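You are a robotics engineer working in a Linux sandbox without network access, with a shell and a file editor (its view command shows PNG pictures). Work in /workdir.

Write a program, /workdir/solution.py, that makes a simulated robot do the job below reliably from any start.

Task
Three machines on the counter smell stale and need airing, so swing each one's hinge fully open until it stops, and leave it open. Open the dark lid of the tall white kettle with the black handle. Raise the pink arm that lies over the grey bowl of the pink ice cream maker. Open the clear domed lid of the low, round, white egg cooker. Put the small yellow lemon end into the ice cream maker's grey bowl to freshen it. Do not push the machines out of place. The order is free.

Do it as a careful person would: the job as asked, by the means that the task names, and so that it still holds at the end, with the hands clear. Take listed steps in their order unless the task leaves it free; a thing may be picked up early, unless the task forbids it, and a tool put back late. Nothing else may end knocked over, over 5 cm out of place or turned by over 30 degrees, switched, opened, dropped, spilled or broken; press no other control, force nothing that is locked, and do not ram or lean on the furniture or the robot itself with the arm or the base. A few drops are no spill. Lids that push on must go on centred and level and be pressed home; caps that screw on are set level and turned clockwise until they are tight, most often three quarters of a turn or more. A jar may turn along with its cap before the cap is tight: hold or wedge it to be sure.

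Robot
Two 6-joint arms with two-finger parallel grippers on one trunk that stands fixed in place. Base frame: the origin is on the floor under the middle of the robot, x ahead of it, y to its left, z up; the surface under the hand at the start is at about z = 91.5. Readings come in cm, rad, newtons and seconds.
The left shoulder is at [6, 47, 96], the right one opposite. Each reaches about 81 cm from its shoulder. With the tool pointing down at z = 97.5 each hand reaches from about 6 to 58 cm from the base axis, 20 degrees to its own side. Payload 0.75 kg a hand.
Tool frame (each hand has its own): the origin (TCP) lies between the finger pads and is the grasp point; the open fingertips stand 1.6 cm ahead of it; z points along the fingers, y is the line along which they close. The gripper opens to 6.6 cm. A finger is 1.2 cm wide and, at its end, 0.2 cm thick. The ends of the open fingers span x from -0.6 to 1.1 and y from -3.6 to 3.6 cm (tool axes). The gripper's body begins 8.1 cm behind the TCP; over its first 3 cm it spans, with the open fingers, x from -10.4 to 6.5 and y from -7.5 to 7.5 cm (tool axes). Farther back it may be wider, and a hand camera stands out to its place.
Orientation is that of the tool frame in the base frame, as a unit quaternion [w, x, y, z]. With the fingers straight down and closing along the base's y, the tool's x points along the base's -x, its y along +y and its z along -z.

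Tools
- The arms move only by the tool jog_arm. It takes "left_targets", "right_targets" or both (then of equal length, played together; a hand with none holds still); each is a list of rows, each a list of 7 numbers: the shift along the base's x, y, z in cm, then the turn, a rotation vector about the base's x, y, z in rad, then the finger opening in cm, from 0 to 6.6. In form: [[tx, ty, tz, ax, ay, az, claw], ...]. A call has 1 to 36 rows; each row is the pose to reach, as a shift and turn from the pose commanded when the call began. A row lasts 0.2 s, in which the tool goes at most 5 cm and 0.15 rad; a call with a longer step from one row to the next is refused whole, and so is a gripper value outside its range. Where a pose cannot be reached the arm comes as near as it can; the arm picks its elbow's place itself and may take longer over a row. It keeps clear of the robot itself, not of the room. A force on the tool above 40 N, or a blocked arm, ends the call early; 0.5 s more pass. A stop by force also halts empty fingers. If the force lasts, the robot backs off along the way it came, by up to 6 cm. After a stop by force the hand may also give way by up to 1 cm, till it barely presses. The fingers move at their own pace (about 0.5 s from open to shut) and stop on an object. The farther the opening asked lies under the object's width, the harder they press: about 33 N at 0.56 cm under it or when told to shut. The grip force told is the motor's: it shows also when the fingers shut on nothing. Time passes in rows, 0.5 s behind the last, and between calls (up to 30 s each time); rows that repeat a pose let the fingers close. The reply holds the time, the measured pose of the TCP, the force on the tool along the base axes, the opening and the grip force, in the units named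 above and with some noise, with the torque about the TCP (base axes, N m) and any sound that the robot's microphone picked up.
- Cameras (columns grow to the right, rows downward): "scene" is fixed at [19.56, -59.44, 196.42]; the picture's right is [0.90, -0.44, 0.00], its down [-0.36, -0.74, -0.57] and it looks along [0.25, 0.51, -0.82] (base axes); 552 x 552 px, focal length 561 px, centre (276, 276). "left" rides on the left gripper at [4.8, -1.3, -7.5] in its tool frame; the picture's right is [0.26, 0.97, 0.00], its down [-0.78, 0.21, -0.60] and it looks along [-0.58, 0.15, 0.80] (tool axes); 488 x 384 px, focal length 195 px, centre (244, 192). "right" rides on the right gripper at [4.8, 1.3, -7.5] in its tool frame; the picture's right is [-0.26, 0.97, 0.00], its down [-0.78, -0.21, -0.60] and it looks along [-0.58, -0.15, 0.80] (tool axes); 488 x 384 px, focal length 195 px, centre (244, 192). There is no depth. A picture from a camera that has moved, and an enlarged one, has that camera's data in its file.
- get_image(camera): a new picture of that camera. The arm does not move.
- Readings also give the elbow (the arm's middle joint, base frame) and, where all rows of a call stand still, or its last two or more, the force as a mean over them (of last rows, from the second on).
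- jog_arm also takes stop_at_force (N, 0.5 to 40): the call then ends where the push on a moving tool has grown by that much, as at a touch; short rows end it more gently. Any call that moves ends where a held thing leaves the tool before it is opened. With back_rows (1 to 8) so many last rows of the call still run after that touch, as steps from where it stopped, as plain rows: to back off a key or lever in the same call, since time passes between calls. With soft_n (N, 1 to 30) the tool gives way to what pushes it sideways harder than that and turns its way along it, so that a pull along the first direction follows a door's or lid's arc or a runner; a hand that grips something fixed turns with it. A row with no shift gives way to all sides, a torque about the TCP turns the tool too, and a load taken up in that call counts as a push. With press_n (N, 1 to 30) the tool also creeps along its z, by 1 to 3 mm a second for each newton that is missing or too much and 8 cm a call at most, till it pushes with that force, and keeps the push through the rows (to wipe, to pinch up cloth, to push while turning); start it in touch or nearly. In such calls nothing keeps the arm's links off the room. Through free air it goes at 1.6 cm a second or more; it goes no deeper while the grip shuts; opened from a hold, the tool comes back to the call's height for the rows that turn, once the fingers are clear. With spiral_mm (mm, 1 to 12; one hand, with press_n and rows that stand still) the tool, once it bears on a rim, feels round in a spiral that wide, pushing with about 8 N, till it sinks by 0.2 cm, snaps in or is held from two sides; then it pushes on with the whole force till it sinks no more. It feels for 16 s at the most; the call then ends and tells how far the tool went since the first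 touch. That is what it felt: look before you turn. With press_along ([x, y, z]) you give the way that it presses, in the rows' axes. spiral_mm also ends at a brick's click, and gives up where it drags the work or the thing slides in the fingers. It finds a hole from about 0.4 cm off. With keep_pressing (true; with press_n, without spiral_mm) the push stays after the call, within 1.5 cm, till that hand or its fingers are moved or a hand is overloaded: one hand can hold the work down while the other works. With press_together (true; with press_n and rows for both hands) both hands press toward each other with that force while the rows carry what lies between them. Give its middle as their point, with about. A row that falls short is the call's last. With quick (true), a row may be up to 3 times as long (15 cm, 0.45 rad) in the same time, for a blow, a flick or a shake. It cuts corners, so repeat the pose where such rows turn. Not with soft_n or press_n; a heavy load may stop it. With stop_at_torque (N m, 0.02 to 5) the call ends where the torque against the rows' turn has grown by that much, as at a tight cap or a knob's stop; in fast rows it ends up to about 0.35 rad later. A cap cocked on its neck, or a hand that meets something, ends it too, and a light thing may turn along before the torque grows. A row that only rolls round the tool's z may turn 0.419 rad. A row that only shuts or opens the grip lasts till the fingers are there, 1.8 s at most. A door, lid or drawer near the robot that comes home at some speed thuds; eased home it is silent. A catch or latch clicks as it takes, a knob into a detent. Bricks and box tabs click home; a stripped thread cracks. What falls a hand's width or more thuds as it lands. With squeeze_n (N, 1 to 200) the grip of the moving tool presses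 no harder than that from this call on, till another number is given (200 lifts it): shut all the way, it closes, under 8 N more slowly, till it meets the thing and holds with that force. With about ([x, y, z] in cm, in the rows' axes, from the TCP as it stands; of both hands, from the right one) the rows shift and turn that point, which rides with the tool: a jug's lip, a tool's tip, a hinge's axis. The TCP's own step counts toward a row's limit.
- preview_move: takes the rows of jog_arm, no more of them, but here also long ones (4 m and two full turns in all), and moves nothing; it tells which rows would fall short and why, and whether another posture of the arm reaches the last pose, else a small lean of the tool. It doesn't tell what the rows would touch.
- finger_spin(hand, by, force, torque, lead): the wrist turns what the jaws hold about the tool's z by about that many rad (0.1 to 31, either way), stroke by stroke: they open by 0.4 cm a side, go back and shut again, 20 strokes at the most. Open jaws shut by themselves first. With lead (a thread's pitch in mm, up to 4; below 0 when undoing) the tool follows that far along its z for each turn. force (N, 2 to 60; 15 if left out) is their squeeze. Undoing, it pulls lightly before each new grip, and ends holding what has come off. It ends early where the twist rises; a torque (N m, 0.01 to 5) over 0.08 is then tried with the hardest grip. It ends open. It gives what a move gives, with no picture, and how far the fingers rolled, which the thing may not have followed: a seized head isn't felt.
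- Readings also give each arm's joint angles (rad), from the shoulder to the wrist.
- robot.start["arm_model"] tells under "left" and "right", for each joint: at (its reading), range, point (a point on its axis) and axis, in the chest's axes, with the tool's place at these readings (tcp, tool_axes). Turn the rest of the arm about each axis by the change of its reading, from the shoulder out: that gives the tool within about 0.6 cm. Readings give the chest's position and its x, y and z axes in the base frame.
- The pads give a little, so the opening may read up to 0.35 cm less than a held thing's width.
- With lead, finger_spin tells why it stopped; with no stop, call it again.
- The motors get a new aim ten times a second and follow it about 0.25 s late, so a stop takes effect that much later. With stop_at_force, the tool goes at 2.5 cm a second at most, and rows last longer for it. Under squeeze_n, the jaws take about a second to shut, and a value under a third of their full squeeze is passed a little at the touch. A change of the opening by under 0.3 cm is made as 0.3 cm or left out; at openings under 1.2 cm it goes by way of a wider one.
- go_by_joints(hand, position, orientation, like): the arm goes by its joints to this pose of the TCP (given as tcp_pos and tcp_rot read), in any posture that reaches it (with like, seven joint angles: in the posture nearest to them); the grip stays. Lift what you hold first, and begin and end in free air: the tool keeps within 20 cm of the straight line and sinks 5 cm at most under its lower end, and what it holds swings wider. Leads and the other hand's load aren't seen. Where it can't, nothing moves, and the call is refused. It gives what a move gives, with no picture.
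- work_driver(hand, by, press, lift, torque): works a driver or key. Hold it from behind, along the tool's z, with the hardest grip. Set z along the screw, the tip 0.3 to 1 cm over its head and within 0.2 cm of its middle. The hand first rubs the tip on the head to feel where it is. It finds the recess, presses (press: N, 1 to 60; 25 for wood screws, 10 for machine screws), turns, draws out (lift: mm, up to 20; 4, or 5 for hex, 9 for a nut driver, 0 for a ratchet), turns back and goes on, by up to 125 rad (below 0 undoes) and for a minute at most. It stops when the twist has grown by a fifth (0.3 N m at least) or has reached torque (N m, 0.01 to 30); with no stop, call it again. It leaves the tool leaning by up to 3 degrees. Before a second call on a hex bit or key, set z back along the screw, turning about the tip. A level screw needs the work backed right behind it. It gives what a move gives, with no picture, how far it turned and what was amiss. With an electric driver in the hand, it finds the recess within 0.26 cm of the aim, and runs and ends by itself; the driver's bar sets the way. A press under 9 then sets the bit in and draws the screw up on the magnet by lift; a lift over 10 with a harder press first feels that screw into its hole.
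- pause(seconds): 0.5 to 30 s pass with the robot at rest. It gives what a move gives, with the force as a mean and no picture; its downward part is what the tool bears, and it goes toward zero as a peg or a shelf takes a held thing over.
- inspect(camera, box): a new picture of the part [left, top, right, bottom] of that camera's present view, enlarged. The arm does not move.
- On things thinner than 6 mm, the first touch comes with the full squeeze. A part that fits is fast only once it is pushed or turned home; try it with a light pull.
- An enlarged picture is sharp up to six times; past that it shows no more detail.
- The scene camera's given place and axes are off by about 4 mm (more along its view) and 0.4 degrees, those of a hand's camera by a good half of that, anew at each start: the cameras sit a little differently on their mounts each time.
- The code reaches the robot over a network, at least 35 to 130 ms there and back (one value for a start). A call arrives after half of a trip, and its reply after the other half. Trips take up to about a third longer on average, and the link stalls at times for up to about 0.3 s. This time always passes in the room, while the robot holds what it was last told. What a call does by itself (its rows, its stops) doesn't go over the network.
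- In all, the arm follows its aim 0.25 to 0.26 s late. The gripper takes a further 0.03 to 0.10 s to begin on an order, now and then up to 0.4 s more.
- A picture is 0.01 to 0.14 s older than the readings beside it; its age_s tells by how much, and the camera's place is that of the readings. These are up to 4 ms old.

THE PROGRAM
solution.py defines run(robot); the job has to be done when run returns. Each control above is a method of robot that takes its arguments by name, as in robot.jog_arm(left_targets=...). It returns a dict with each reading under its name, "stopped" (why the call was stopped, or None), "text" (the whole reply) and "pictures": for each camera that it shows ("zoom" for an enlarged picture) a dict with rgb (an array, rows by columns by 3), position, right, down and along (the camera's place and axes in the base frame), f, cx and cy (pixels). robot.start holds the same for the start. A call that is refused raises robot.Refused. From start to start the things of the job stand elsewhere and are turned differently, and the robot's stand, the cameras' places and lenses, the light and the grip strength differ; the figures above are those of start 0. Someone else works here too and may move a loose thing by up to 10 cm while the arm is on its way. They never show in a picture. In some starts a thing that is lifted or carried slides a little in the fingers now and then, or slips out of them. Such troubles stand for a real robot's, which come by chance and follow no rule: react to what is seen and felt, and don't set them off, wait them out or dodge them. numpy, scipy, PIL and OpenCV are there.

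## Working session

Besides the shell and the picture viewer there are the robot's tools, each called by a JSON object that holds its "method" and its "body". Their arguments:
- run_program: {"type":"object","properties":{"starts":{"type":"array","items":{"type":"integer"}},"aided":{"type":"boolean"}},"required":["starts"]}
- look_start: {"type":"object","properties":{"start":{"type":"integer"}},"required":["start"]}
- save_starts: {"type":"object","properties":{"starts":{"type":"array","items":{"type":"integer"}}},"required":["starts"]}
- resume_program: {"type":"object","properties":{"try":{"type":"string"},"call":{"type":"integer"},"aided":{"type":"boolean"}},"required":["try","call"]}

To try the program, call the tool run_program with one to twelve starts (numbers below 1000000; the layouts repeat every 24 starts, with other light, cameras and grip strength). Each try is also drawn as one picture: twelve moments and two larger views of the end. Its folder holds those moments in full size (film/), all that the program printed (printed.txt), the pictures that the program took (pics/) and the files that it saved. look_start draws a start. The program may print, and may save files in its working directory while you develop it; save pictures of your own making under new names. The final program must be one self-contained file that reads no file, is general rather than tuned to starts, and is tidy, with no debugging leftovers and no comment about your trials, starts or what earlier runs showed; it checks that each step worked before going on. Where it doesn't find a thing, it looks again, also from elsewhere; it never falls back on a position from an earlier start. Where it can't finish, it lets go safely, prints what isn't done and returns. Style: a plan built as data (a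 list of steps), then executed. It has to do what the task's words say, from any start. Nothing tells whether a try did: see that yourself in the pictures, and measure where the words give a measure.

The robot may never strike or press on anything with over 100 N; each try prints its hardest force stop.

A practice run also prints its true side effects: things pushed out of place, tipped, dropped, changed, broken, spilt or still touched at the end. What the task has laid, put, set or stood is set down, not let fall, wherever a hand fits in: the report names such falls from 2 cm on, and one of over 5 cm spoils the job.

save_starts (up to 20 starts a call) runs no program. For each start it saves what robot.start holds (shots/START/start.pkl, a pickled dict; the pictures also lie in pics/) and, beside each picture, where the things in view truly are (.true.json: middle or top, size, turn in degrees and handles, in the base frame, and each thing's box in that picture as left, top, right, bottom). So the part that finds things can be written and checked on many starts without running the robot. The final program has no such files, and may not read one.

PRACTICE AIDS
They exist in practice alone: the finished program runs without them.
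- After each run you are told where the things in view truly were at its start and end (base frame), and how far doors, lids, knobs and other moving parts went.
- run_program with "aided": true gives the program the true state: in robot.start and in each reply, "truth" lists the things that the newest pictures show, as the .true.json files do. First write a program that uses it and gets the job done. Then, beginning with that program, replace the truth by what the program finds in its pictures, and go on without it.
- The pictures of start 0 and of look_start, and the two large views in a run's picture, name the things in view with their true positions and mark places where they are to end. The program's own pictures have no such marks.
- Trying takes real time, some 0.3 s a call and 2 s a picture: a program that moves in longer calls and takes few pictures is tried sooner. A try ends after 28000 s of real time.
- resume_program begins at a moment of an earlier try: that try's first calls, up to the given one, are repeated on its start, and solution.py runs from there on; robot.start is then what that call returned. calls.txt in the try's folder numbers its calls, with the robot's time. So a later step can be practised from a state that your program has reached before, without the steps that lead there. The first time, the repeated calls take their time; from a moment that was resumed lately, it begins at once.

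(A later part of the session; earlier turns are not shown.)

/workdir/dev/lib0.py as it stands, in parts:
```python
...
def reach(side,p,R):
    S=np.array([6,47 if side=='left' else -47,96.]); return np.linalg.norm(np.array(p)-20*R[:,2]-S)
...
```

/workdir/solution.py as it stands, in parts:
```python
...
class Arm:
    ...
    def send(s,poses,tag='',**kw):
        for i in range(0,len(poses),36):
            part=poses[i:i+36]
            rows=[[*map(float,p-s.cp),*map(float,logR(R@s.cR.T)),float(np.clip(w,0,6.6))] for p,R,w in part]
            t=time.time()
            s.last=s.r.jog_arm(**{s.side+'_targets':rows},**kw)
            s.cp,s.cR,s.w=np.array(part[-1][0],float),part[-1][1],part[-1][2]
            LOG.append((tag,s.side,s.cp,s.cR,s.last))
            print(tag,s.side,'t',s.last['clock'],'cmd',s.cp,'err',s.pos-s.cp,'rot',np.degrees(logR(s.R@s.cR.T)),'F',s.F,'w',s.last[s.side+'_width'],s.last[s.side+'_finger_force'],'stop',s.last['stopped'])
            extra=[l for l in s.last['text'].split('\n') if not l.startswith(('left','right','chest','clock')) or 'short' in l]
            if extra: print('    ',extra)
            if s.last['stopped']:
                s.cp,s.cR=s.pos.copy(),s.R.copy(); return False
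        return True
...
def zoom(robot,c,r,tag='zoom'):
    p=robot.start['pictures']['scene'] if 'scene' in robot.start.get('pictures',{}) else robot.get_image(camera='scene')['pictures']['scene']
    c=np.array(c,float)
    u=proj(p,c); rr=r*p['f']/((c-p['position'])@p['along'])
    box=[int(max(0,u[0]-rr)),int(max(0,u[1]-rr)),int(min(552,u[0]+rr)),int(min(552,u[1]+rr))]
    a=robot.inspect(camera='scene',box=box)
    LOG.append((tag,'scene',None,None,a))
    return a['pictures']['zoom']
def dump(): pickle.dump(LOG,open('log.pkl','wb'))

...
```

View /workdir/view/z.png

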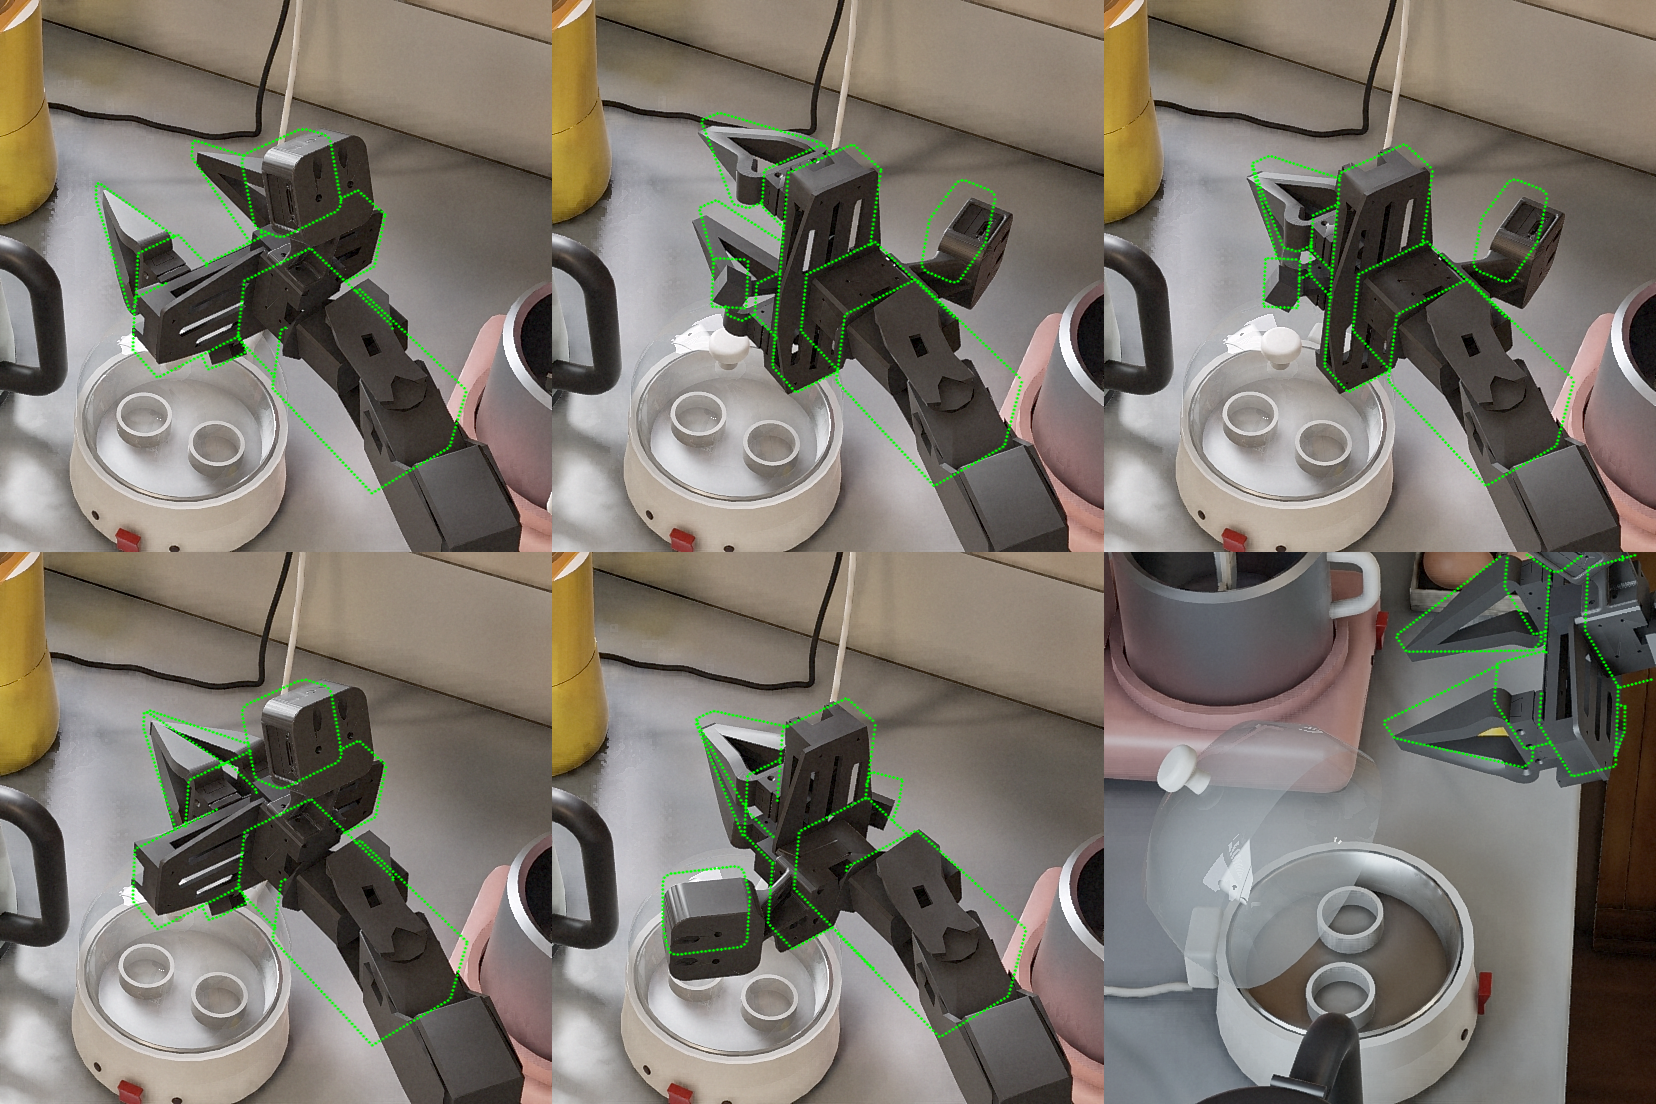

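```bash
cd /workdir/dev; cat > p1_geom.py <<'E'
from dataclasses import dataclass, field, replace

import cv2
import numpy as np
from scipy.ndimage import map_coordinates
from scipy.spatial import ConvexHull
from scipy.spatial.transform import Rotation

# ---------------------------------------------------------------- geometry
# Lengths are in cm. A pose is a 4 x 4 matrix. Angles are in degrees, except
# for joint angles and rotation vectors.

X, Y, Z = np.eye(3)


def unit(v):
    return v / np.linalg.norm(v, axis=-1, keepdims=True)


def pose(position=(0, 0, 0), rotvec=(0, 0, 0)):
    T = np.eye(4)
    T[:3, :3] = Rotation.from_rotvec(rotvec).as_matrix()
    T[:3, 3] = position
    return T


def turn(axis, degrees, about=(0, 0, 0)):
    T = pose(rotvec=axis * np.radians(degrees))
    T[:3, 3] = about - T[:3, :3] @ about
    return T


def inverse(T):
    return np.linalg.inv(T)


def apply(T, points):
    return np.asarray(points) @ T[:3, :3].T + T[:3, 3]


def rotvec_of(T):
    return Rotation.from_matrix(T[:3, :3]).as_rotvec()


def difference(A, B):
    """Shift and rotation vector that take pose B to pose A."""
    return np.r_[A[:3, 3] - B[:3, 3], rotvec_of(A[:3, :3] @ B[:3, :3].T)]


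def nudged(T, step):
    """Pose T after a shift and a turn about its own origin."""
    out = pose(rotvec=step[3:]) @ T
    out[:3, 3] = T[:3, 3] + step[:3]
    return out


def aimed(position, heading, pitch, roll=0):
    """Tool pose whose fingers point along heading, pitch below the level."""
    return pose(position) @ turn(Z, heading) @ turn(Y, 90 + pitch) @ turn(Z, roll)


def lathe(*profile, at=(0, 0, 0), sides=40):
    """Corners of an upright turned shape with the given (radius, height) profile."""
    around = np.arange(sides) * 2 * np.pi / sides
    return np.array([(r * np.cos(a), r * np.sin(a), z) for r, z in profile for a in around]) + at


def block(low, high, rounding=0.0):
    """Corners of a box with rounded edges."""
    low, high = np.array(low, float), np.array(high, float)
    steps = np.linspace(0, np.pi / 2, 4 if rounding else 1)
    octant = np.array([(np.cos(e) * np.cos(a), np.cos(e) * np.sin(a), np.sin(e)) for e in steps for a in steps])
    corner = (high - low) / 2 - rounding + rounding * octant
    return np.vstack([(low + high) / 2 + corner * (i, j, k) for i in (-1, 1) for j in (-1, 1) for k in (-1, 1)])


def rod(a, b, radius):
    ball = lathe(*[(radius * np.cos(e), radius * np.sin(e)) for e in np.linspace(-1.4, 1.4, 7)], sides=12)
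    return np.vstack([ball + a, ball + b])


class Piece:
    """A convex part of a thing. Flat pieces are mere marks: they hide nothing."""

    def __init__(self, name, corners, tone=None, swings=False, clear=False, drawn=True):
        self.name, self.tone, self.swings, self.clear, self.drawn = name, tone, swings, clear, drawn
        self.corners = np.array(corners, float)
        self.centre = self.corners.mean(0)
        self.radius = np.linalg.norm(self.corners - self.centre, axis=1).max()
        self.flat = np.linalg.matrix_rank(self.corners - self.centre, 1e-3) < 3
        if not self.flat:
            self.planes = np.unique(ConvexHull(self.corners).equations.round(4), axis=0)

    def distance(self, points):
        return (points @ self.planes[:, :3].T + self.planes[:, 3]).max(-1)

    def hides(self, points, eye):
        height = points @ self.planes[:, :3].T + self.planes[:, 3] + 0.06
        slope = (eye - points) @ self.planes[:, :3].T
        crossing = -height / np.where(slope == 0, 1e-9, slope)
        enters = np.where(slope < 0, crossing, 0).max(1, initial=0)
        return enters < np.where(slope >= 0, crossing, 1).min(1, initial=1)

E
cat > p2_things.py <<'E'

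# ------------------------------------------------------------------ things
# A machine's own frame stands on the counter under its round middle, with x
# toward the hinge and y along it, so that a lid opens by turning about +y.

@dataclass(frozen=True)
class Shape:
    name: str
    pieces: tuple
    hinge: tuple = (0, 0, 0)
    handle: tuple = (0, 0, 0)
    travel: float = 0


def knob(x, radius, bottom, top):
    return lathe((radius - 0.3, bottom), (radius, bottom + 0.25), (radius, top - 0.4),
                 (radius - 0.15, top - 0.15), (radius - 0.5, top), at=(x, 0, 0), sides=24)


def bent_rod(name, tone, radius, *path):
    return [Piece(name, rod((a[0], 0, a[1]), (b[0], 0, b[1]), radius), tone) for a, b in zip(path, path[1:])]


KETTLE = Shape("kettle", hinge=(6.2, 0, 19.9), handle=(-1.3, 0, 22.2), travel=82, pieces=(
    Piece("foot", lathe((7.8, 0.3), (7.8, 1.5)), "dark"),
    Piece("body", lathe((7.8, 1.6), (6.9, 10), (5.9, 19.6)), "white"),
    Piece("spout", [(-7.8, -0.5, 19.6), (-7.8, 0.5, 19.6), (-4.6, 3.4, 19.6), (-4.6, -3.4, 19.6), (-5.5, 0, 15)]),
    Piece("switch", block((-1, -1, 1.7), (1, 1, 2.7)) + (5.6, -9.9, 0), drawn=False),
    *bent_rod("handle", "dark", 1.15, (6, 17.9), (10.2, 17.8), (12.1, 15.5), (12.4, 5.9), (7, 5)),
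    Piece("lid", lathe((5.85, 19.7), (5.85, 19.95), (5.25, 20.3), (2.5, 20.9)).clip((-4.1, -9, 0)), "dark", True),
    Piece("stem", lathe((0.45, 20.8), (0.45, 21.9), at=(-1.3, 0, 0), sides=16), "dark", True),
    Piece("knob", knob(-1.3, 1.1, 21.75, 22.75), "dark", True)))

COOKER = Shape("egg cooker", hinge=(8.8, 0, 7.8), handle=(-2, 0, 17.7), travel=100, pieces=(
    Piece("body", lathe((7.9, 0.5), (8.4, 1.4), (8.0, 7.6)), "white"),
    Piece("well", lathe((7.35, 7.61))),
    *[Piece("cup", lathe((r, 6.2), at=(0, y, 0), sides=24)) for y in (-3, 3) for r in (1.75, 2.05)],
    Piece("mount", block((7.9, -2, 5.6), (9.8, 2, 7.9), 0.3), "white"),
    Piece("switch", block((-9.1, -0.8, 1.8), (-8, 0.8, 3.6), 0.1), "red"),
    Piece("lid", lathe((8.05, 7.7), (7.9, 10), (7.2, 12.6), (5.5, 14.8), (3, 16.1), (1, 16.4)), None, True, True),
    Piece("stem", lathe((0.6, 15.9), (0.6, 17.3), at=(-2, 0, 0), sides=16), "white", True),
    Piece("knob", knob(-2, 1.38, 17.2, 18.4), "white", True)))

MAKER = Shape("ice cream maker", hinge=(11, 0, 20), handle=(-3.5, 0, 20.6), travel=95, pieces=(
    Piece("base", block((-10, -10, 0.5), (12, 10, 6), 1.9), "pink"),
    Piece("collar", lathe((8.6, 5.5), (8.6, 7.2)), "pink"),
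    Piece("bowl", lathe((7.5, 6), (7.5, 16.9)), "grey"),
    Piece("well", lathe((6.3, 17.0))),
    Piece("column", block((8.8, -2.8, 5.6), (12, 2.8, 18.9), 0.6), "pink"),
    Piece("switch", block((-10.9, -6.1, 2.4), (-9.8, -4.3, 4.4), 0.1), "red"),
    *bent_rod("handle", "white", 0.6, (-7.5, 15.6), (-10, 15.4), (-10.6, 14.2), (-10.6, 11.6), (-10, 10.4), (-7.5, 10.2)),
    Piece("lid", block((-5, -2.6, 19.2), (12, 2.6, 22), 1.0), "pink", True),
    Piece("shaft", block((-0.4, -0.4, 11.5), (0.4, 0.4, 19.2)), "white", True),
    Piece("blade", [(x, side * y, z) for x in (-0.15, 0.15) for side in (-1, 1)
                    for y, z in ((3.56, 12.5), (3.56, 10.2), (1.75, 7.75))], None, True)))

LEMON = Shape("lemon end", pieces=(
    Piece("peel", lathe((2, 0), (1.85, 0.7), (1.35, 1.5), (0.45, 2.2), sides=24), "yellow"),))


@dataclass(frozen=True)
class Thing:
    """A shape at a place, with its hinge at an angle."""
    shape: Shape
    frame: np.ndarray
    angle: float = 0

    @property
    def lid_frame(self):
        return self.frame @ turn(Y, self.angle, self.shape.hinge)

    def placed(self):
        """Each piece with the pose of its frame."""
        lid = self.lid_frame
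        return [(piece, lid if piece.swings else self.frame) for piece in self.shape.pieces]


# --------------------------------------------------------------- the robot

def finger_pieces(side):
    blade = [(-0.5, 0, 1.6), (0.7, 0, 1.6), (-0.5, 0.2, 1.6), (0.7, 0.2, 1.6), (3.0, 0, -5.1), (3.0, 2.2, -5.1),
             (2.5, 0, -6.1), (2.5, 2.3, -6.1), (-1.6, 0, -6.1), (-1.6, 2.3, -6.1)]
    return [Piece("finger", np.multiply(blade, (1, side, 1))),
            Piece("slide", block((-1.6, -0.3, -8.2), (2.3, 2.3, -6.1)) * (1, side, 1))]


FINGERS = {side: finger_pieces(side) for side in (-1, 1)}
PALM = (Piece("rail", block((-2.2, -7.5, -10.6), (1.9, 7.5, -8.1))),
        Piece("motor", block((-3.5, -2.3, -15), (2.2, 2.3, -10.4))),
        Piece("block", apply(pose((-8.5, 0, -11.8)) @ turn(Y, 25), block((-2.2, -2.2, -1.3), (2.2, 2.2, 1.3)))),
        Piece("bracket", block((-7, -1, -13.5), (-3, 1, -11))))
LENS = {side: Piece("lens", apply(pose((5.3, 1.4 * side, -8.2)) @ turn(Y, -36), block([-0.9] * 3, [0.9] * 3)))
        for side in (-1, 1)}

UPPER_ARM, FOREARM, HAND = np.array([6.0, 0, 30]), 30.0, 20.0
JOINT_RANGE = np.array([(-3.05, 3.05), (-1.81, 1.22), (0.2, 3.1), (-3.05, 3.05), (-1.83, 2.19), (-3.05, 3.05)])


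def gripper_pieces(T, opening):
    return [(piece, T @ pose((0, side * opening / 2, 0))) for side in FINGERS for piece in FINGERS[side]] + \
           [(piece, T) for piece in PALM]


def link_frames(shoulder, q):
    """Frames at the six joints, each after its turn, and at the tool."""
    waist = pose(shoulder, Z * q[0])
    upper = waist @ pose(rotvec=Y * q[1])
    fore = upper @ pose(UPPER_ARM, Y * (q[2] - np.pi / 2))
    rolled = fore @ pose(X * FOREARM, X * q[3])
    bent = rolled @ pose(rotvec=Y * q[4])
    hand = bent @ pose(rotvec=X * q[5])
    return waist, upper, fore, rolled, bent, hand, hand @ pose(X * HAND, Y * np.pi / 2)


def joints_for(shoulder, T):
    """Joint angles for a tool pose, elbow up and wrist bent forward; None if out of reach."""
    wrist = T[:3, 3] - HAND * T[:3, 2] - shoulder
    span, upper = np.linalg.norm(wrist), np.linalg.norm(UPPER_ARM)
    if not 10 < span < upper + FOREARM:
        return None
    rise = np.arcsin(wrist[2] / span)
    lift = rise + np.arccos((upper ** 2 + span ** 2 - FOREARM ** 2) / (2 * upper * span))
    dip = np.arccos((FOREARM ** 2 + span ** 2 - upper ** 2) / (2 * FOREARM * span)) - rise
    waist, lean = np.arctan2(wrist[1], wrist[0]), np.arctan2(UPPER_ARM[2], UPPER_ARM[0]) - lift
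    M = (pose(rotvec=-Y * dip) @ pose(rotvec=-Z * waist) @ T @ turn(Y, -90))[:3, :3]
    return np.array([waist, lean, dip - lean + np.pi / 2, np.arctan2(M[1, 0], -M[2, 0]),
                     np.arccos(np.clip(M[0, 0], -1, 1)), np.arctan2(M[0, 1], M[0, 2])])

E
cat > t.py <<'E'
exec(open('p1_geom.py').read()+open('p2_things.py').read())
import pickle
np.set_printoptions(precision=3,suppress=True,linewidth=160)
L=pickle.load(open('../runs/006_start21/log.pkl','rb'))
for l in L[::5]:
    a=l[4]
    if 'clock' not in a: continue
    s=l[1];sg=1 if s=='right' else -1
    q=np.array(a[s+'_joint angles'])[[0,1,3,4,5,6]]*[sg,1,1,sg,1,sg];S=np.array([6,-47*sg,96.])
    T=np.eye(4);T[:3,:3]=Rotation.from_quat(a[s+'_tcp_rot'],scalar_first=True).as_matrix();T[:3,3]=a[s+'_tcp_pos']
    print(s,q,difference(link_frames(S,q)[-1],T),joints_for(S,T)-q)
E
python3 t.py
```

```text
left [-1.187  0.009  1.44   0.981  1.318 -1.25 ] [ 0.049 -0.007 -0.023 -0.     0.     0.001] [-0.001 -0.001  0.001  0.001  0.     0.   ]
left [-1.222  0.883  0.358  1.557  1.744  0.22 ] [ 0.042  0.007 -0.069  0.002  0.     0.   ] [-0.001  0.002 -0.007  0.     0.001  0.003]
left [ 0.079  0.483  0.019 -0.019  2.217  0.059] [ 0.005  0.053 -0.009  0.     0.001  0.001] [-0.001 -0.178  0.359  0.002 -0.182  0.004]
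right [ 0.291 -0.15   1.719 -0.288  0.827  0.405] [ 0.043 -0.039  0.006 -0.002  0.001  0.   ] [ 0.001 -0.002  0.003 -0.    -0.002  0.003]
```

```bash
cd /workdir/dev; cat > p3_vision.py <<'E'

# ------------------------------------------------------------------ vision

class View:
    """A picture, its camera, and the pieces that may stand in its way."""

    def __init__(self, picture, blockers=()):
        self.rgb, self.blockers = np.asarray(picture["rgb"], np.float32), list(blockers)
        self.f, self.centre = picture["f"], np.array([picture["cx"], picture["cy"]])
        self.size = np.array(self.rgb.shape[1::-1])
        axes = np.column_stack([picture[k] for k in ("right", "down", "along")])
        self.frame = pose(picture["position"], rotvec_of(axes))
        self.soft = cv2.GaussianBlur(np.sqrt(self.rgb + 8), (0, 0), 1.0)
        gy, gx = np.gradient(self.soft, axis=(0, 1))
        xx, yy, xy = (gx * gx).sum(2), (gy * gy).sum(2), (gx * gy).sum(2)
        self.grain = np.dstack([xx - yy, 2 * xy]) / (xx + yy + 0.15 ** 2)[..., None]

    @property
    def eye(self):
        return self.frame[:3, 3]

    def depth(self, points):
        return (points - self.eye) @ self.frame[:3, 2]

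    def project(self, points):
        local = (points - self.eye) @ self.frame[:3, :3]
        return self.centre + self.f * local[..., :2] / np.maximum(local[..., 2:], 0.2)

    def onto_level(self, pixels, z):
        rays = np.concatenate([(pixels - self.centre) / self.f, np.ones_like(pixels[..., :1])], -1)
        rays = rays @ self.frame[:3, :3].T
        return self.eye + rays * (z - self.eye[2]) / rays[..., 2:]

    def shows(self, pixels):
        return ((pixels > 2) & (pixels < self.size - 2)).all(-1)

    def lookup(self, image, pixels):
        index = np.clip(pixels, 0, self.size - 1).astype(int)
        return image[index[..., 1], index[..., 0]]

    def unhidden(self, points, blockers):
        seen = self.shows(self.project(points))
        rays = unit(points - self.eye)
        for piece, T in blockers:
            if piece.flat or piece.clear:
                continue
            near = seen & (np.linalg.norm(np.cross(rays, apply(T, piece.centre) - self.eye), axis=1) < piece.radius)
            if near.any():
                back = inverse(T)
                seen[near] = ~piece.hides(apply(back, points[near]), apply(back, self.eye))
        return seen

    def outline(self, thing, spacing=4, blocked=True):
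        """Visible outline points of a thing, their normals in the picture, and which of them swing."""
        placed, found = thing.placed(), [(np.zeros((0, 3)), np.zeros((0, 2)), np.zeros(0, bool))]
        for piece, T in placed:
            corners = apply(T, piece.corners)
            corners = corners[self.depth(corners) > 0.5]
            if not piece.drawn or len(corners) < 3:
                continue
            pixels = self.project(corners)
            a = cv2.convexHull(pixels.astype(np.float32), returnPoints=False)[:, 0]
            b = np.roll(a, -1)
            sides = pixels[b] - pixels[a]
            lengths = np.linalg.norm(sides, axis=1) + 1e-9
            starts = np.r_[0, np.cumsum(lengths)]
            along = np.arange(spacing / 2, starts[-1], spacing)
            k = np.searchsorted(starts, along) - 1
            points = corners[a[k]] + (corners[b[k]] - corners[a[k]]) * ((along - starts[k]) / lengths[k])[:, None]
            others = [p for p in placed if p[0] is not piece and not (piece.name == "cup" and p[0].name == "body")]
            seen = self.unhidden(points, others + (self.blockers if blocked else []))
            normals = sides[k, ::-1] * (1, -1) / lengths[k, None]
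            found.append((points[seen], normals[seen], np.full(seen.sum(), piece.swings)))
        return [np.concatenate(column) for column in zip(*found)]

    def agreement(self, pixels, normals, blur=0):
        """Mean, over the last axis of points, of how well the picture's edges run along an outline."""
        grain = self.lookup(cv2.GaussianBlur(self.grain, (0, 0), blur) if blur else self.grain, pixels)
        along = grain[..., 0] * (normals[:, 0] ** 2 - normals[:, 1] ** 2) + grain[..., 1] * 2 * normals.prod(1)
        return (along * self.shows(pixels)).sum(-1) / max(len(normals), 1)

    def edge_offsets(self, pixels, normals, reach):
        """Distance along each normal to the likeliest edge, and its weight."""
        steps = np.arange(-reach - 1, reach + 1.01, 0.5)
        line = pixels[:, None] + normals[:, None] * steps[:, None] - 0.5
        colours = np.stack([map_coordinates(self.soft[..., c], [line[..., 1], line[..., 0]], order=1, mode="nearest")
                            for c in range(3)], -1)
        slope = np.linalg.norm(np.gradient(colours, axis=1), axis=2)
        before, middle, after = slope[:, :-2], slope[:, 1:-1], slope[:, 2:]
        peaks = np.where((middle >= before) & (middle > after), middle, 0)
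        best = np.arange(len(pixels)), np.argmax(np.sqrt(peaks) * np.exp(-(steps[1:-1] / reach) ** 2), 1)
        fine = 0.25 * (after - before)[best] / np.maximum((2 * middle - before - after)[best], 1e-6)
        return steps[1:-1][best[1]] + fine.clip(-0.25, 0.25), np.minimum(peaks[best] / 0.12, 1) ** 2


@dataclass
class Fit:
    thing: Thing
    step: np.ndarray
    spread: np.ndarray
    score: float
    count: int


def displaced(thing, step, about):
    """The thing after a shift, a turn about a point, and a swing of its hinge (all in step)."""
    motion = pose(about + step[:3], step[3:6]) @ pose(-about)
    return replace(thing, frame=motion @ thing.frame, angle=thing.angle + step[6])


def outline_motion(view, thing, about, spacing):
    """Outline pixels, their normals, and how they move with each part of a step."""
    points, normals, swings = view.outline(thing, spacing)
    arm = points - apply(thing.frame, thing.shape.hinge)
    moves = [np.tile(axis, (len(points), 1)) for axis in (X, Y, Z)] + \
            [np.cross(axis, points - about) for axis in (X, Y, Z)] + \
            [np.radians(np.cross(thing.frame[:3, 1], arm)) * swings[:, None]]
    pixels = view.project(points)
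    return pixels, normals, np.stack([(view.project(points + 1e-4 * m) - pixels) / 1e-4 for m in moves], -1)


def refine(view, thing, about, spread, step, reaches=(7, 5, 4, 3, 2.5, 2.5)):
    """Pull the outline onto the picture's edges, weighed against the expected spread of the step."""
    prior = np.linalg.inv(spread)
    for reach in reaches:
        pixels, normals, motion = outline_motion(view, displaced(thing, step, about), about, 4)
        if len(pixels) < 12:
            return Fit(thing, np.zeros(7), spread, 0.0, 0)
        offsets, strength = view.edge_offsets(pixels, normals, reach)
        J, change = np.einsum("ni,nij->nj", normals, motion), np.zeros(7)
        for _ in range(4):
            weight = 0.25 * strength / (1 + ((offsets - J @ change) / (0.35 * reach)) ** 2)
            certainty = J.T @ (J * weight[:, None]) + prior
            change = np.linalg.solve(certainty, J.T @ (weight * offsets) - prior @ step)
        step = step + change
    score = np.mean(strength * np.exp(-(offsets - J @ change) ** 2 / 2))
    return Fit(displaced(thing, step, about), step, np.linalg.inv(certainty), score, len(pixels))


def fit(view, thing, about, spread, tries=3):
    """The likeliest displacement of a thing from where it is expected in a view."""
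    pixels, normals, motion = outline_motion(view, thing, about, 7)
    if len(pixels) < 8:
        return Fit(thing, np.zeros(7), spread, 0.0, 0)
    steps = np.random.default_rng(0).normal(size=(4000, 7)) @ np.linalg.cholesky(spread).T * 1.3
    shifts = np.einsum("nij,kj->kni", motion, steps)
    merit = view.agreement(pixels + shifts, normals, blur=2)
    fits = [refine(view, thing, about, spread, np.zeros(7))]
    for _ in range(tries):
        k = merit.argmax()
        fits.append(refine(view, thing, about, spread, steps[k]))
        merit[np.linalg.norm(shifts - shifts[k], axis=2).mean(1) < 5] = -1
    return max(fits, key=lambda f: f.score - 0.002 * f.step @ np.linalg.solve(spread, f.step))


def spread_of(shift, tilt, swing=0.0):
    """Covariance of a step from its deviations: shift in cm, tilt and swing in degrees."""
    return np.diag(np.r_[np.ones(3) * shift, np.radians(np.ones(3) * tilt), swing] ** 2 + 1e-10)

E
cat > dbg.py <<'E'
import pickle,sys,json,time,glob,os
np.set_printoptions(precision=2,suppress=True,linewidth=170)
def overlay(view,things,sc=1,col=(0,255,0),im=None,text=None):
    if im is None:
        im=(255*(view.rgb[:,:,::-1]/255.)**.7).astype(np.uint8).copy();im=cv2.resize(im,None,fx=sc,fy=sc)
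    for t in things:
        for u in view.project(view.outline(t,4)[0]): cv2.circle(im,(int((u[0]*sc-.5)*16),int((u[1]*sc-.5)*16)),12,col,-1,cv2.LINE_AA,4)
    if text: cv2.putText(im,text,(5,20),0,.6,(0,255,255),2)
    return im
def grid(ims,n,size=None):
    if size: ims=[cv2.resize(i,size,interpolation=cv2.INTER_AREA) for i in ims]
    h=max(i.shape[0] for i in ims);w=max(i.shape[1] for i in ims)
    ims=[cv2.copyMakeBorder(i,0,h-i.shape[0],0,w-i.shape[1],0) for i in ims]
    while len(ims)%n: ims.append(ims[0]*0)
    return np.vstack([np.hstack(ims[i:i+n]) for i in range(0,len(ims),n)])
def true_things(s):
    dy=5 if s%24==5 else 0
    return [Thing(KETTLE,pose((42.25,12.5+dy,91.5))@turn(Z,-90)),Thing(COOKER,pose((42,-11+dy,91.5))),Thing(MAKER,pose((54,-38+dy,91.5)))]
def read_pose(a,s):
    return pose(a[s+'_tcp_pos'],Rotation.from_quat(a[s+'_tcp_rot'],scalar_first=True).as_rotvec())
def read_q(a,s):
    sg=1 if s=='right' else -1
    return np.array(a[s+'_joint angles'])[[0,1,3,4,5,6]]*[sg,1,1,sg,1,sg]
SH={'left':np.array([6,47,96.]),'right':np.array([6,-47,96.])}
E
cat > e3.py <<'E'
def run(robot):
    rng=np.random.default_rng(1); things=true_things(0); log=[]
    obst=[(p,T) for t in things for p,T in t.placed() if not p.flat]
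    obst+=[(Piece('c',block((27,-99,80),(90,99,98))),np.eye(4)),(Piece('c',block((55,-99,143),(90,3,200))),np.eye(4)),(Piece('c',block((48,10,90),(75,30,125))),np.eye(4))]
    def clear(T):
        P=np.vstack([apply(F,p.corners) for p,F in gripper_pieces(T,6.6)+[(LENS[1],T),(LENS[-1],T)]])
        return min(p.distance(apply(inverse(F),P)).min() for p,F in obst)
    for side in ('left','right'):
        S=SH[side]; a=robot.start; cmd=read_pose(a,side); q=read_q(a,side); n=0
        while n<22:
            t=things[0] if side=='left' else things[1+n//11]
            h=apply(t.frame,t.shape.handle)
            T=aimed(h,rng.uniform(-70,15) if side=='left' else rng.uniform(-15,60),rng.uniform(35,85),rng.uniform(-45,45) if n%3==0 else 0)
            T=T@pose((rng.uniform(0,6),rng.uniform(-4,4),-rng.uniform(5,12)))
            q2=joints_for(S,T)
            if q2 is None or q2[2]<.5 or not .3<q2[4]<2.1 or abs(q2[5])>2.8: continue
            m=int(max(np.abs(q2-q).sum()/.13,4))+1
            if m>33: continue
            path=[link_frames(S,q+(q2-q)*k/m)[-1] for k in range(1,m+1)]
            if min(clear(P) for P in path)<3 or max(np.linalg.norm(difference(A,B)[:3]) for A,B in zip(path,[cmd]+path))>4.8: continue
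            a=robot.jog_arm(**{side+'_targets':[[*map(float,difference(P,cmd)),6.6] for P in path+path[-1:]*2]})
            if a['stopped']: print(a['stopped']); break
            cmd=T;dq=q2-q;q=q2;n+=1
            p=robot.get_image(camera=side)['pictures'][side]
            log.append(dict(side=side,a={k:v for k,v in a.items() if k not in('pictures','truth')},p=p,T=T,dq=dq,t=things.index(t) if False else t.shape.name))
        q2=read_q(robot.start,side);m=30
        robot.jog_arm(**{side+'_targets':[[*map(float,difference(link_frames(S,q+(q2-q)*k/m)[-1],cmd)+[0,0,8*np.sin(np.pi*k/m)*0,0,0,0]),6.6] for k in range(1,m+1)]}) if side=='left' else None
    pickle.dump(log,open('log.pkl','wb'))
E
cat p1_geom.py p2_things.py dbg.py e3.py > ../solution.py
```

```text
(no output)
```

{"method": "run_program", "body": {"starts": [21,2]}}

```text
start 21: the program ran to its end; ended at 226 s after 89 calls; force stops 0; side effects: none; picture: runs/007_start21/film.png
truly, at the start (base frame, cm): kettle lid middle [42.3, 12.2, 111.4], turned to -0.0 degrees (shut 0.0, open 82.0); ice cream maker arm middle [57.5, -38.0, 112.1], turned to -0.0 degrees (shut 0.0, open 95.0); egg cooker lid middle [41.9, -11.0, 104.7], turned to -0.0 degrees (shut 0.0, open 100.0); lemon end middle [34.5, -35.9, 92.6], turned 169.0 degrees; freezer bowl middle [52.1, -38.0, 103.0], turned -90.0 degrees; brown egg middle [32.0, -52.1, 94.1], turned 57.0 degrees; brown egg middle [38.4, -52.1, 94.1], turned 57.0 degrees; brown egg middle [32.0, -57.3, 94.1], turned 57.0 degrees; carrot end middle [36.0, 37.5, 93.5], turned 90.0 degrees; ice cream maker switch middle [43.6, -43.2, 94.9], turned to -0.0 degrees (shut 0.0, open 18.0); brown egg middle [38.4, -57.3, 94.1], turned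 57.0 degrees; egg tray middle [35.5, -57.0, 92.6], turned 90.0 degrees; scrap dish middle [36.0, 35.5, 93.3], turned 90.0 degrees; brown egg middle [32.0, -62.5, 94.1], turned 57.0 degrees; brown egg middle [38.4, -62.5, 94.1], turned 57.0 degrees; ice cream dasher middle [54.0, -38.0, 103.5], turned to 0.0 degrees (shut 0.0, open 360.0)
truly, at the end (base frame, cm): kettle lid middle [42.3, 12.2, 111.4], turned to -0.0 degrees (shut 0.0, open 82.0); ice cream maker arm middle [57.5, -38.0, 112.1], turned to -0.0 degrees (shut 0.0, open 95.0); egg cooker lid middle [41.9, -11.0, 104.7], turned to -0.0 degrees (shut 0.0, open 100.0); lemon end middle [34.5, -35.9, 92.6], turned 169.0 degrees; freezer bowl middle [52.1, -38.0, 103.0], turned -90.0 degrees; ice cream dasher middle [54.0, -38.0, 103.5], turned to 0.0 degrees (shut 0.0, open 360.0); ice cream maker switch middle [43.6, -43.2, 94.9], turned to -0.0 degrees (shut 0.0, open 18.0); brown egg middle [38.4, -52.1, 94.1], turned 57.0 degrees; ice cream maker middle [55.0, -38.0, 101.0], turned -90.0 degrees; brown egg middle [32.0, -52.1, 94.1], turned 57.0 degrees; brown egg middle [38.4, -57.3, 94.1], turned 57.0 degrees; brown egg middle [32.0, -57.3, 94.1], turned 57.0 degrees; egg tray middle [35.5, -57.0, 92.6], turned 90.0 degrees; dishwasher tablet middle [50.5, 36.2, 92.9], turned 110.0 degrees; tablet dish middle [50.5, 36.2, 92.7], turned 90.0 degrees; brown egg middle [38.4, -62.5, 94.1], turned 57.0 degrees
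truly, parts that move: kettle lid turns from 0 (shut) to 82 (open) degrees: -0 at the start, -0 to -0 on the way, -0 at the end; ice cream maker arm turns from 0 (shut) to 95 (open) degrees: -0 at the start, -0 to -0 on the way, -0 at the end; egg cooker lid turns from 0 (shut) to 100 (open) degrees: -0 at the start, -0 to -0 on the way, -0 at the end; ice cream maker switch turns from 0 (shut) to 18 (open) degrees: -0 at the start, -0 to -0 on the way, -0 at the end; ice cream dasher turns from 0 (shut) to 360 (open) degrees: 0 at the start, 0 to 0 on the way, 0 at the end; popcorn popper hood turns from 0 (shut) to 95 (open) degrees: -0 at the start, -0 to -0 on the way, -0 at the end; kettle switch turns from 0 (shut) to 14 (open) degrees: -0 at the start, -0 to -0 on the way, -0 at the end; popcorn popper switch turns from 0 (shut) to 18 (open) degrees: -0 at the start, -0 to -0 on the way, -0 at the end

start 2: the program ran to its end; ended at 233 s after 89 calls; force stops 0; side effects: none; picture: runs/007_start2/film.png
truly, at the start (base frame, cm): kettle lid middle [42.3, 12.2, 111.4], turned to -0.0 degrees (shut 0.0, open 82.0); ice cream maker arm middle [57.5, -38.0, 112.1], turned to -0.0 degrees (shut 0.0, open 95.0); egg cooker lid middle [41.9, -11.0, 104.7], turned to -0.0 degrees (shut 0.0, open 100.0); lemon end middle [31.9, -23.7, 92.6], turned -135.0 degrees; freezer bowl middle [52.1, -38.0, 103.0], turned -90.0 degrees; brown egg middle [32.0, -52.1, 94.1], turned 57.0 degrees; brown egg middle [38.4, -52.1, 94.1], turned 57.0 degrees; brown egg middle [32.0, -57.3, 94.1], turned 57.0 degrees; carrot end middle [36.0, 37.5, 93.5], turned 90.0 degrees; ice cream maker switch middle [43.6, -43.2, 94.9], turned to -0.0 degrees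 (shut 0.0, open 18.0); brown egg middle [38.4, -57.3, 94.1], turned 57.0 degrees; egg tray middle [35.5, -57.0, 92.6], turned 90.0 degrees; brown egg middle [32.0, -62.5, 94.1], turned 57.0 degrees; scrap dish middle [36.0, 35.5, 93.3], turned 90.0 degrees; brown egg middle [38.4, -62.5, 94.1], turned 57.0 degrees; ice cream dasher middle [54.0, -38.0, 103.5], turned to 0.0 degrees (shut 0.0, open 360.0)
truly, at the end (base frame, cm): kettle lid middle [42.3, 12.2, 111.4], turned to -0.0 degrees (shut 0.0, open 82.0); ice cream maker arm middle [57.5, -38.0, 112.1], turned to -0.0 degrees (shut 0.0, open 95.0); egg cooker lid middle [41.9, -11.0, 104.7], turned to -0.0 degrees (shut 0.0, open 100.0); lemon end middle [31.9, -23.7, 92.6], turned -135.0 degrees; freezer bowl middle [52.1, -38.0, 103.0], turned -90.0 degrees; ice cream dasher middle [54.0, -38.0, 103.5], turned to 0.0 degrees (shut 0.0, open 360.0); carrot end middle [36.0, 37.5, 93.5], turned 90.0 degrees; scrap dish middle [36.0, 35.5, 93.3], turned 90.0 degrees; ice cream maker middle [55.0, -38.0, 101.0], turned -90.0 degrees; brown egg middle [38.4, -52.1, 94.1], turned 57.0 degrees; brown egg middle [32.0, -52.1, 94.1], turned 57.0 degrees; brown egg middle [38.4, -57.3, 94.1], turned 57.0 degrees; brown egg middle [32.0, -57.3, 94.1], turned 57.0 degrees; egg tray middle [35.5, -57.0, 92.6], turned 90.0 degrees; dishwasher tablet middle [50.5, 36.2, 92.9], turned 110.0 degrees; tablet dish middle [50.5, 36.2, 92.7], turned 90.0 degrees
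truly, parts that move: kettle lid turns from 0 (shut) to 82 (open) degrees: -0 at the start, -0 to -0 on the way, -0 at the end; ice cream maker arm turns from 0 (shut) to 95 (open) degrees: -0 at the start, -0 to -0 on the way, -0 at the end; egg cooker lid turns from 0 (shut) to 100 (open) degrees: -0 at the start, -0 to -0 on the way, -0 at the end; ice cream maker switch turns from 0 (shut) to 18 (open) degrees: -0 at the start, -0 to -0 on the way, -0 at the end; ice cream dasher turns from 0 (shut) to 360 (open) degrees: 0 at the start, 0 to 0 on the way, 0 at the end; popcorn popper hood turns from 0 (shut) to 95 (open) degrees: -0 at the start, -0 to -0 on the way, -0 at the end; kettle switch turns from 0 (shut) to 14 (open) degrees: -0 at the start, -0 to -0 on the way, -0 at the end; popcorn popper switch turns from 0 (shut) to 18 (open) degrees: -0 at the start, -0 to -0 on the way, -0 at the end
```

```bash
cd /workdir/dev; ls ../runs; cat > t.py <<'E'
exec(open('p1_geom.py').read()+open('p2_things.py').read()+open('p3_vision.py').read()+open('dbg.py').read())
s=int(sys.argv[1]);L=pickle.load(open(f'../runs/007_start{s}/log.pkl','rb'));TH={t.shape.name:t for t in true_things(s)}
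out=[];ims=[]
for i,l in enumerate(L):
    T=read_pose(l['a'],l['side']);t=TH[l['t']]
    v=View(l['p'],gripper_pieces(T,6.6)+[pp for o in TH.values() if o is not t for pp in o.placed()])
    t0=time.time();f=fit(v,t,T[:3,3],spread_of(.8,3.5))
    true=t.frame@inverse(f.thing.frame)@T
    d=difference(true,T);q=read_q(l['a'],l['side'])
    print(i,l['side'],l['t'][:6],'sc %.2f'%f.score,f.count,'d',d[:3],np.degrees(d[3:]),'tool',np.degrees(T[:3,:3].T@d[3:]),'sd',np.sqrt(np.diag(f.spread))[:3],'%.1fs'%(time.time()-t0))
    out.append(dict(side=l['side'],q=q,T=T,d=d,f=(f.score,f.count,f.spread),dq=l['dq'],cmd=l['T'],t=l['t']))
    ims.append(overlay(v,[f.thing],text=f'{i} {f.score:.2f}'))
pickle.dump(out,open(f'err{s}.pkl','wb'))
cv2.imwrite(f'../view/z{s}.png',grid(ims[::3][:12],4))
E
export OMP_NUM_THREADS=1; python3 t.py 21 > o21.txt & python3 t.py 2 > o2.txt; wait; cat o21.txt
```

```text
003_start3
003_start5
003_start7
004_start3
005_start3
006_start21
007_start2
007_start21
0 left kettle sc 0.60 300 d [ 0.61  1.13 -0.65] [0.05 5.87 5.04] tool [-2.41  6.14 -4.05] sd [0.05 0.05 0.07] 0.6s
1 left kettle sc 0.76 283 d [ 0.29  0.77 -0.63] [0.25 5.5  3.3 ] tool [ 2.43  4.27 -4.13] sd [0.05 0.04 0.05] 0.5s
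2 left kettle sc 0.70 225 d [ 1.1   0.89 -1.12] [-2.68  6.99  1.07] tool [ 3.83  4.07 -5.09] sd [0.06 0.04 0.03] 0.5s
3 left kettle sc 0.75 320 d [ 0.55  0.98 -0.79] [0.48 5.77 3.42] tool [-1.96  5.16 -3.85] sd [0.07 0.06 0.06] 0.5s
4 left kettle sc 0.69 291 d [ 0.6   1.11 -0.76] [0.43 5.87 4.08] tool [-0.2   5.82 -4.17] sd [0.06 0.05 0.05] 0.5s
5 left kettle sc 0.72 264 d [ 0.61  1.14 -0.62] [0.88 5.51 3.43] tool [-0.32  5.58 -3.42] sd [0.07 0.07 0.06] 0.5s
6 left kettle sc 0.65 291 d [ 0.89  1.1  -1.08] [-0.52  5.63  4.93] tool [-1.77  6.15 -3.92] sd [0.05 0.06 0.05] 0.5s
7 left kettle sc 0.76 232 d [ 0.81  1.03 -1.04] [-1.19  6.6   3.63] tool [ 1.77  4.51 -5.89] sd [0.07 0.06 0.04] 0.5s
8 left kettle sc 0.72 204 d [-0.01  0.27 -0.55] [-3.28  6.18  2.45] tool [ 3.53 -0.91 -6.45] sd [0.12 0.08 0.07] 0.5s
9 left kettle sc 0.77 234 d [ 0.24  0.66 -0.66] [-0.41  5.25  2.45] tool [ 3.41  3.15 -3.49] sd [0.09 0.06 0.06] 0.5s
10 left kettle sc 0.62 289 d [-0.22  0.94 -1.59] [-0.4   1.45  7.41] tool [-4.1   1.7  -6.12] sd [0.08 0.1  0.05] 0.5s
11 left kettle sc 0.78 234 d [ 0.61  0.49 -1.06] [-2.09  6.93  2.47] tool [ 3.38  2.94 -6.2 ] sd [0.06 0.05 0.06] 0.5s
12 left kettle sc 0.52 246 d [ 0.74  1.02 -0.72] [2.6  3.23 8.58] tool [-8.31  2.12 -4.16] sd [0.07 0.06 0.05] 0.5s
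13 left kettle sc 0.75 269 d [ 0.5   1.01 -0.68] [0.72 5.26 3.27] tool [ 0.35  5.2  -3.43] sd [0.06 0.06 0.06] 0.5s
14 left kettle sc 0.67 240 d [ 0.96  1.02 -1.05] [-1.51  6.96  3.51] tool [ 1.11  4.51 -6.44] sd [0.05 0.04 0.03] 0.5s
15 left kettle sc 0.80 240 d [ 0.07  0.42 -0.71] [-1.57  6.04  3.24] tool [ 4.67  0.18 -5.26] sd [0.11 0.08 0.06] 0.5s
16 left kettle sc 0.68 277 d [ 0.13  0.9  -0.5 ] [0.97 4.47 3.48] tool [-0.02  4.55 -3.51] sd [0.05 0.05 0.05] 0.5s
17 left kettle sc 0.70 263 d [ 1.02  0.99 -1.44] [-1.97  6.32  3.77] tool [ 0.91  4.64 -5.98] sd [0.06 0.05 0.05] 0.5s
18 left kettle sc 0.79 203 d [ 0.36  0.81 -0.54] [0.2  5.36 2.34] tool [ 2.67  4.14 -3.17] sd [0.15 0.1  0.08] 0.5s
19 left kettle sc 0.65 235 d [ 0.48  0.86 -1.52] [-2.73  4.29  4.35] tool [ 0.72  2.71 -6.07] sd [0.04 0.04 0.03] 0.5s
20 left kettle sc 0.74 246 d [ 0.45  0.63 -1.05] [-0.78  5.93  2.6 ] tool [ 2.36  4.22 -4.38] sd [0.08 0.07 0.07] 0.5s
21 left kettle sc 0.70 265 d [ 0.87  1.15 -1.36] [-2.05  5.24  3.96] tool [ 2.31  3.91 -5.17] sd [0.04 0.04 0.04] 0.5s
22 right egg co sc 0.73 362 d [-0.28 -0.41  0.14] [-0.7  -2.35  1.2 ] tool [ 0.89 -1.74 -1.91] sd [0.1  0.14 0.08] 0.6s
23 right egg co sc 0.74 411 d [ 0.06 -0.03  0.11] [-1.   -1.04  0.11] tool [ 1.34 -0.39 -0.39] sd [0.08 0.11 0.06] 0.6s
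24 right egg co sc 0.73 410 d [-0.12 -0.14 -0.  ] [-0.97 -2.01  0.81] tool [ 1.04 -0.79 -1.97] sd [0.08 0.1  0.05] 0.5s
25 right egg co sc 0.72 386 d [-0.05 -0.19  0.  ] [-1.02 -1.3   0.41] tool [ 1.18 -0.47 -1.14] sd [0.1  0.09 0.06] 0.5s
26 right egg co sc 0.74 420 d [0.19 0.19 0.48] [-1.75 -0.53  0.51] tool [ 0.88  0.34 -1.64] sd [0.1  0.13 0.06] 0.6s
27 right egg co sc 0.76 371 d [-0.5   0.25  0.17] [-1.42 -2.32  0.53] tool [ 0.6  -2.37 -1.31] sd [0.07 0.17 0.08] 0.5s
28 right egg co sc 0.75 400 d [ 0.15 -0.03  0.12] [-1.07 -0.99  0.36] tool [ 1.32 -0.01 -0.71] sd [0.08 0.11 0.07] 0.6s
29 right egg co sc 0.72 410 d [-0.27  0.12  0.29] [-1.39 -1.61  0.76] tool [ 0.53 -1.76 -1.32] sd [0.08 0.08 0.05] 0.6s
30 right egg co sc 0.74 387 d [-0.4   0.23  0.24] [-1.6  -2.09  0.54] tool [ 1.04 -1.98 -1.48] sd [0.09 0.11 0.06] 0.6s
31 right egg co sc 0.67 434 d [-0.19 -0.25 -0.07] [-0.54 -2.22  1.81] tool [-0.27 -1.7  -2.35] sd [0.08 0.1  0.05] 0.6s
32 right egg co sc 0.74 348 d [-0.46  0.34  0.25] [-1.38 -2.23  0.23] tool [ 0.39 -2.5  -0.76] sd [0.09 0.11 0.06] 0.5s
33 right ice cr sc 0.78 326 d [-0.11  0.02 -0.08] [-1.91 -1.    1.18] tool [ 0.11 -1.44 -1.99] sd [0.07 0.06 0.07] 0.7s
34 right ice cr sc 0.83 312 d [ 0.11 -0.1  -0.21] [-1.78  0.23  0.88] tool [ 0.72  1.12 -1.49] sd [0.07 0.05 0.05] 0.7s
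35 right ice cr sc 0.78 329 d [-0.05  0.13 -0.53] [-1.64  0.11  0.97] tool [-0.16  1.29 -1.4 ] sd [0.05 0.07 0.05] 0.7s
36 right ice cr sc 0.81 324 d [ 0.01 -0.12 -0.11] [-1.79 -0.08  1.1 ] tool [ 0.9   0.02 -1.9 ] sd [0.07 0.04 0.05] 0.7s
37 right ice cr sc 0.84 324 d [-0.05 -0.09 -0.15] [-1.59  0.07  0.96] tool [ 0.98 -0.26 -1.56] sd [0.07 0.05 0.05] 0.7s
38 right ice cr sc 0.81 324 d [ 0.05  0.04 -0.37] [-1.89  0.35  1.12] tool [ 0.26  1.32 -1.77] sd [0.05 0.05 0.05] 0.6s
39 right ice cr sc 0.87 327 d [ 0.06 -0.11 -0.2 ] [-1.68  0.02  0.97] tool [ 0.93  0.62 -1.58] sd [0.05 0.03 0.05] 0.7s
40 right ice cr sc 0.79 356 d [ 0.11 -0.04 -0.27] [-1.74  0.13  1.36] tool [-0.31  1.47 -1.63] sd [0.05 0.05 0.04] 0.7s
41 right ice cr sc 0.83 344 d [ 0.09 -0.05 -0.24] [-1.58  0.37  0.99] tool [ 0.55  1.42 -1.14] sd [0.04 0.05 0.04] 0.7s
42 right ice cr sc 0.82 325 d [ 0.07 -0.07 -0.23] [-1.83  0.41  0.9 ] tool [ 0.89  0.98 -1.6 ] sd [0.07 0.05 0.06] 0.7s
43 right ice cr sc 0.83 283 d [ 0.07 -0.1  -0.08] [-1.74  0.29  0.86] tool [ 0.9   0.23 -1.73] sd [0.08 0.05 0.08] 0.6s
```

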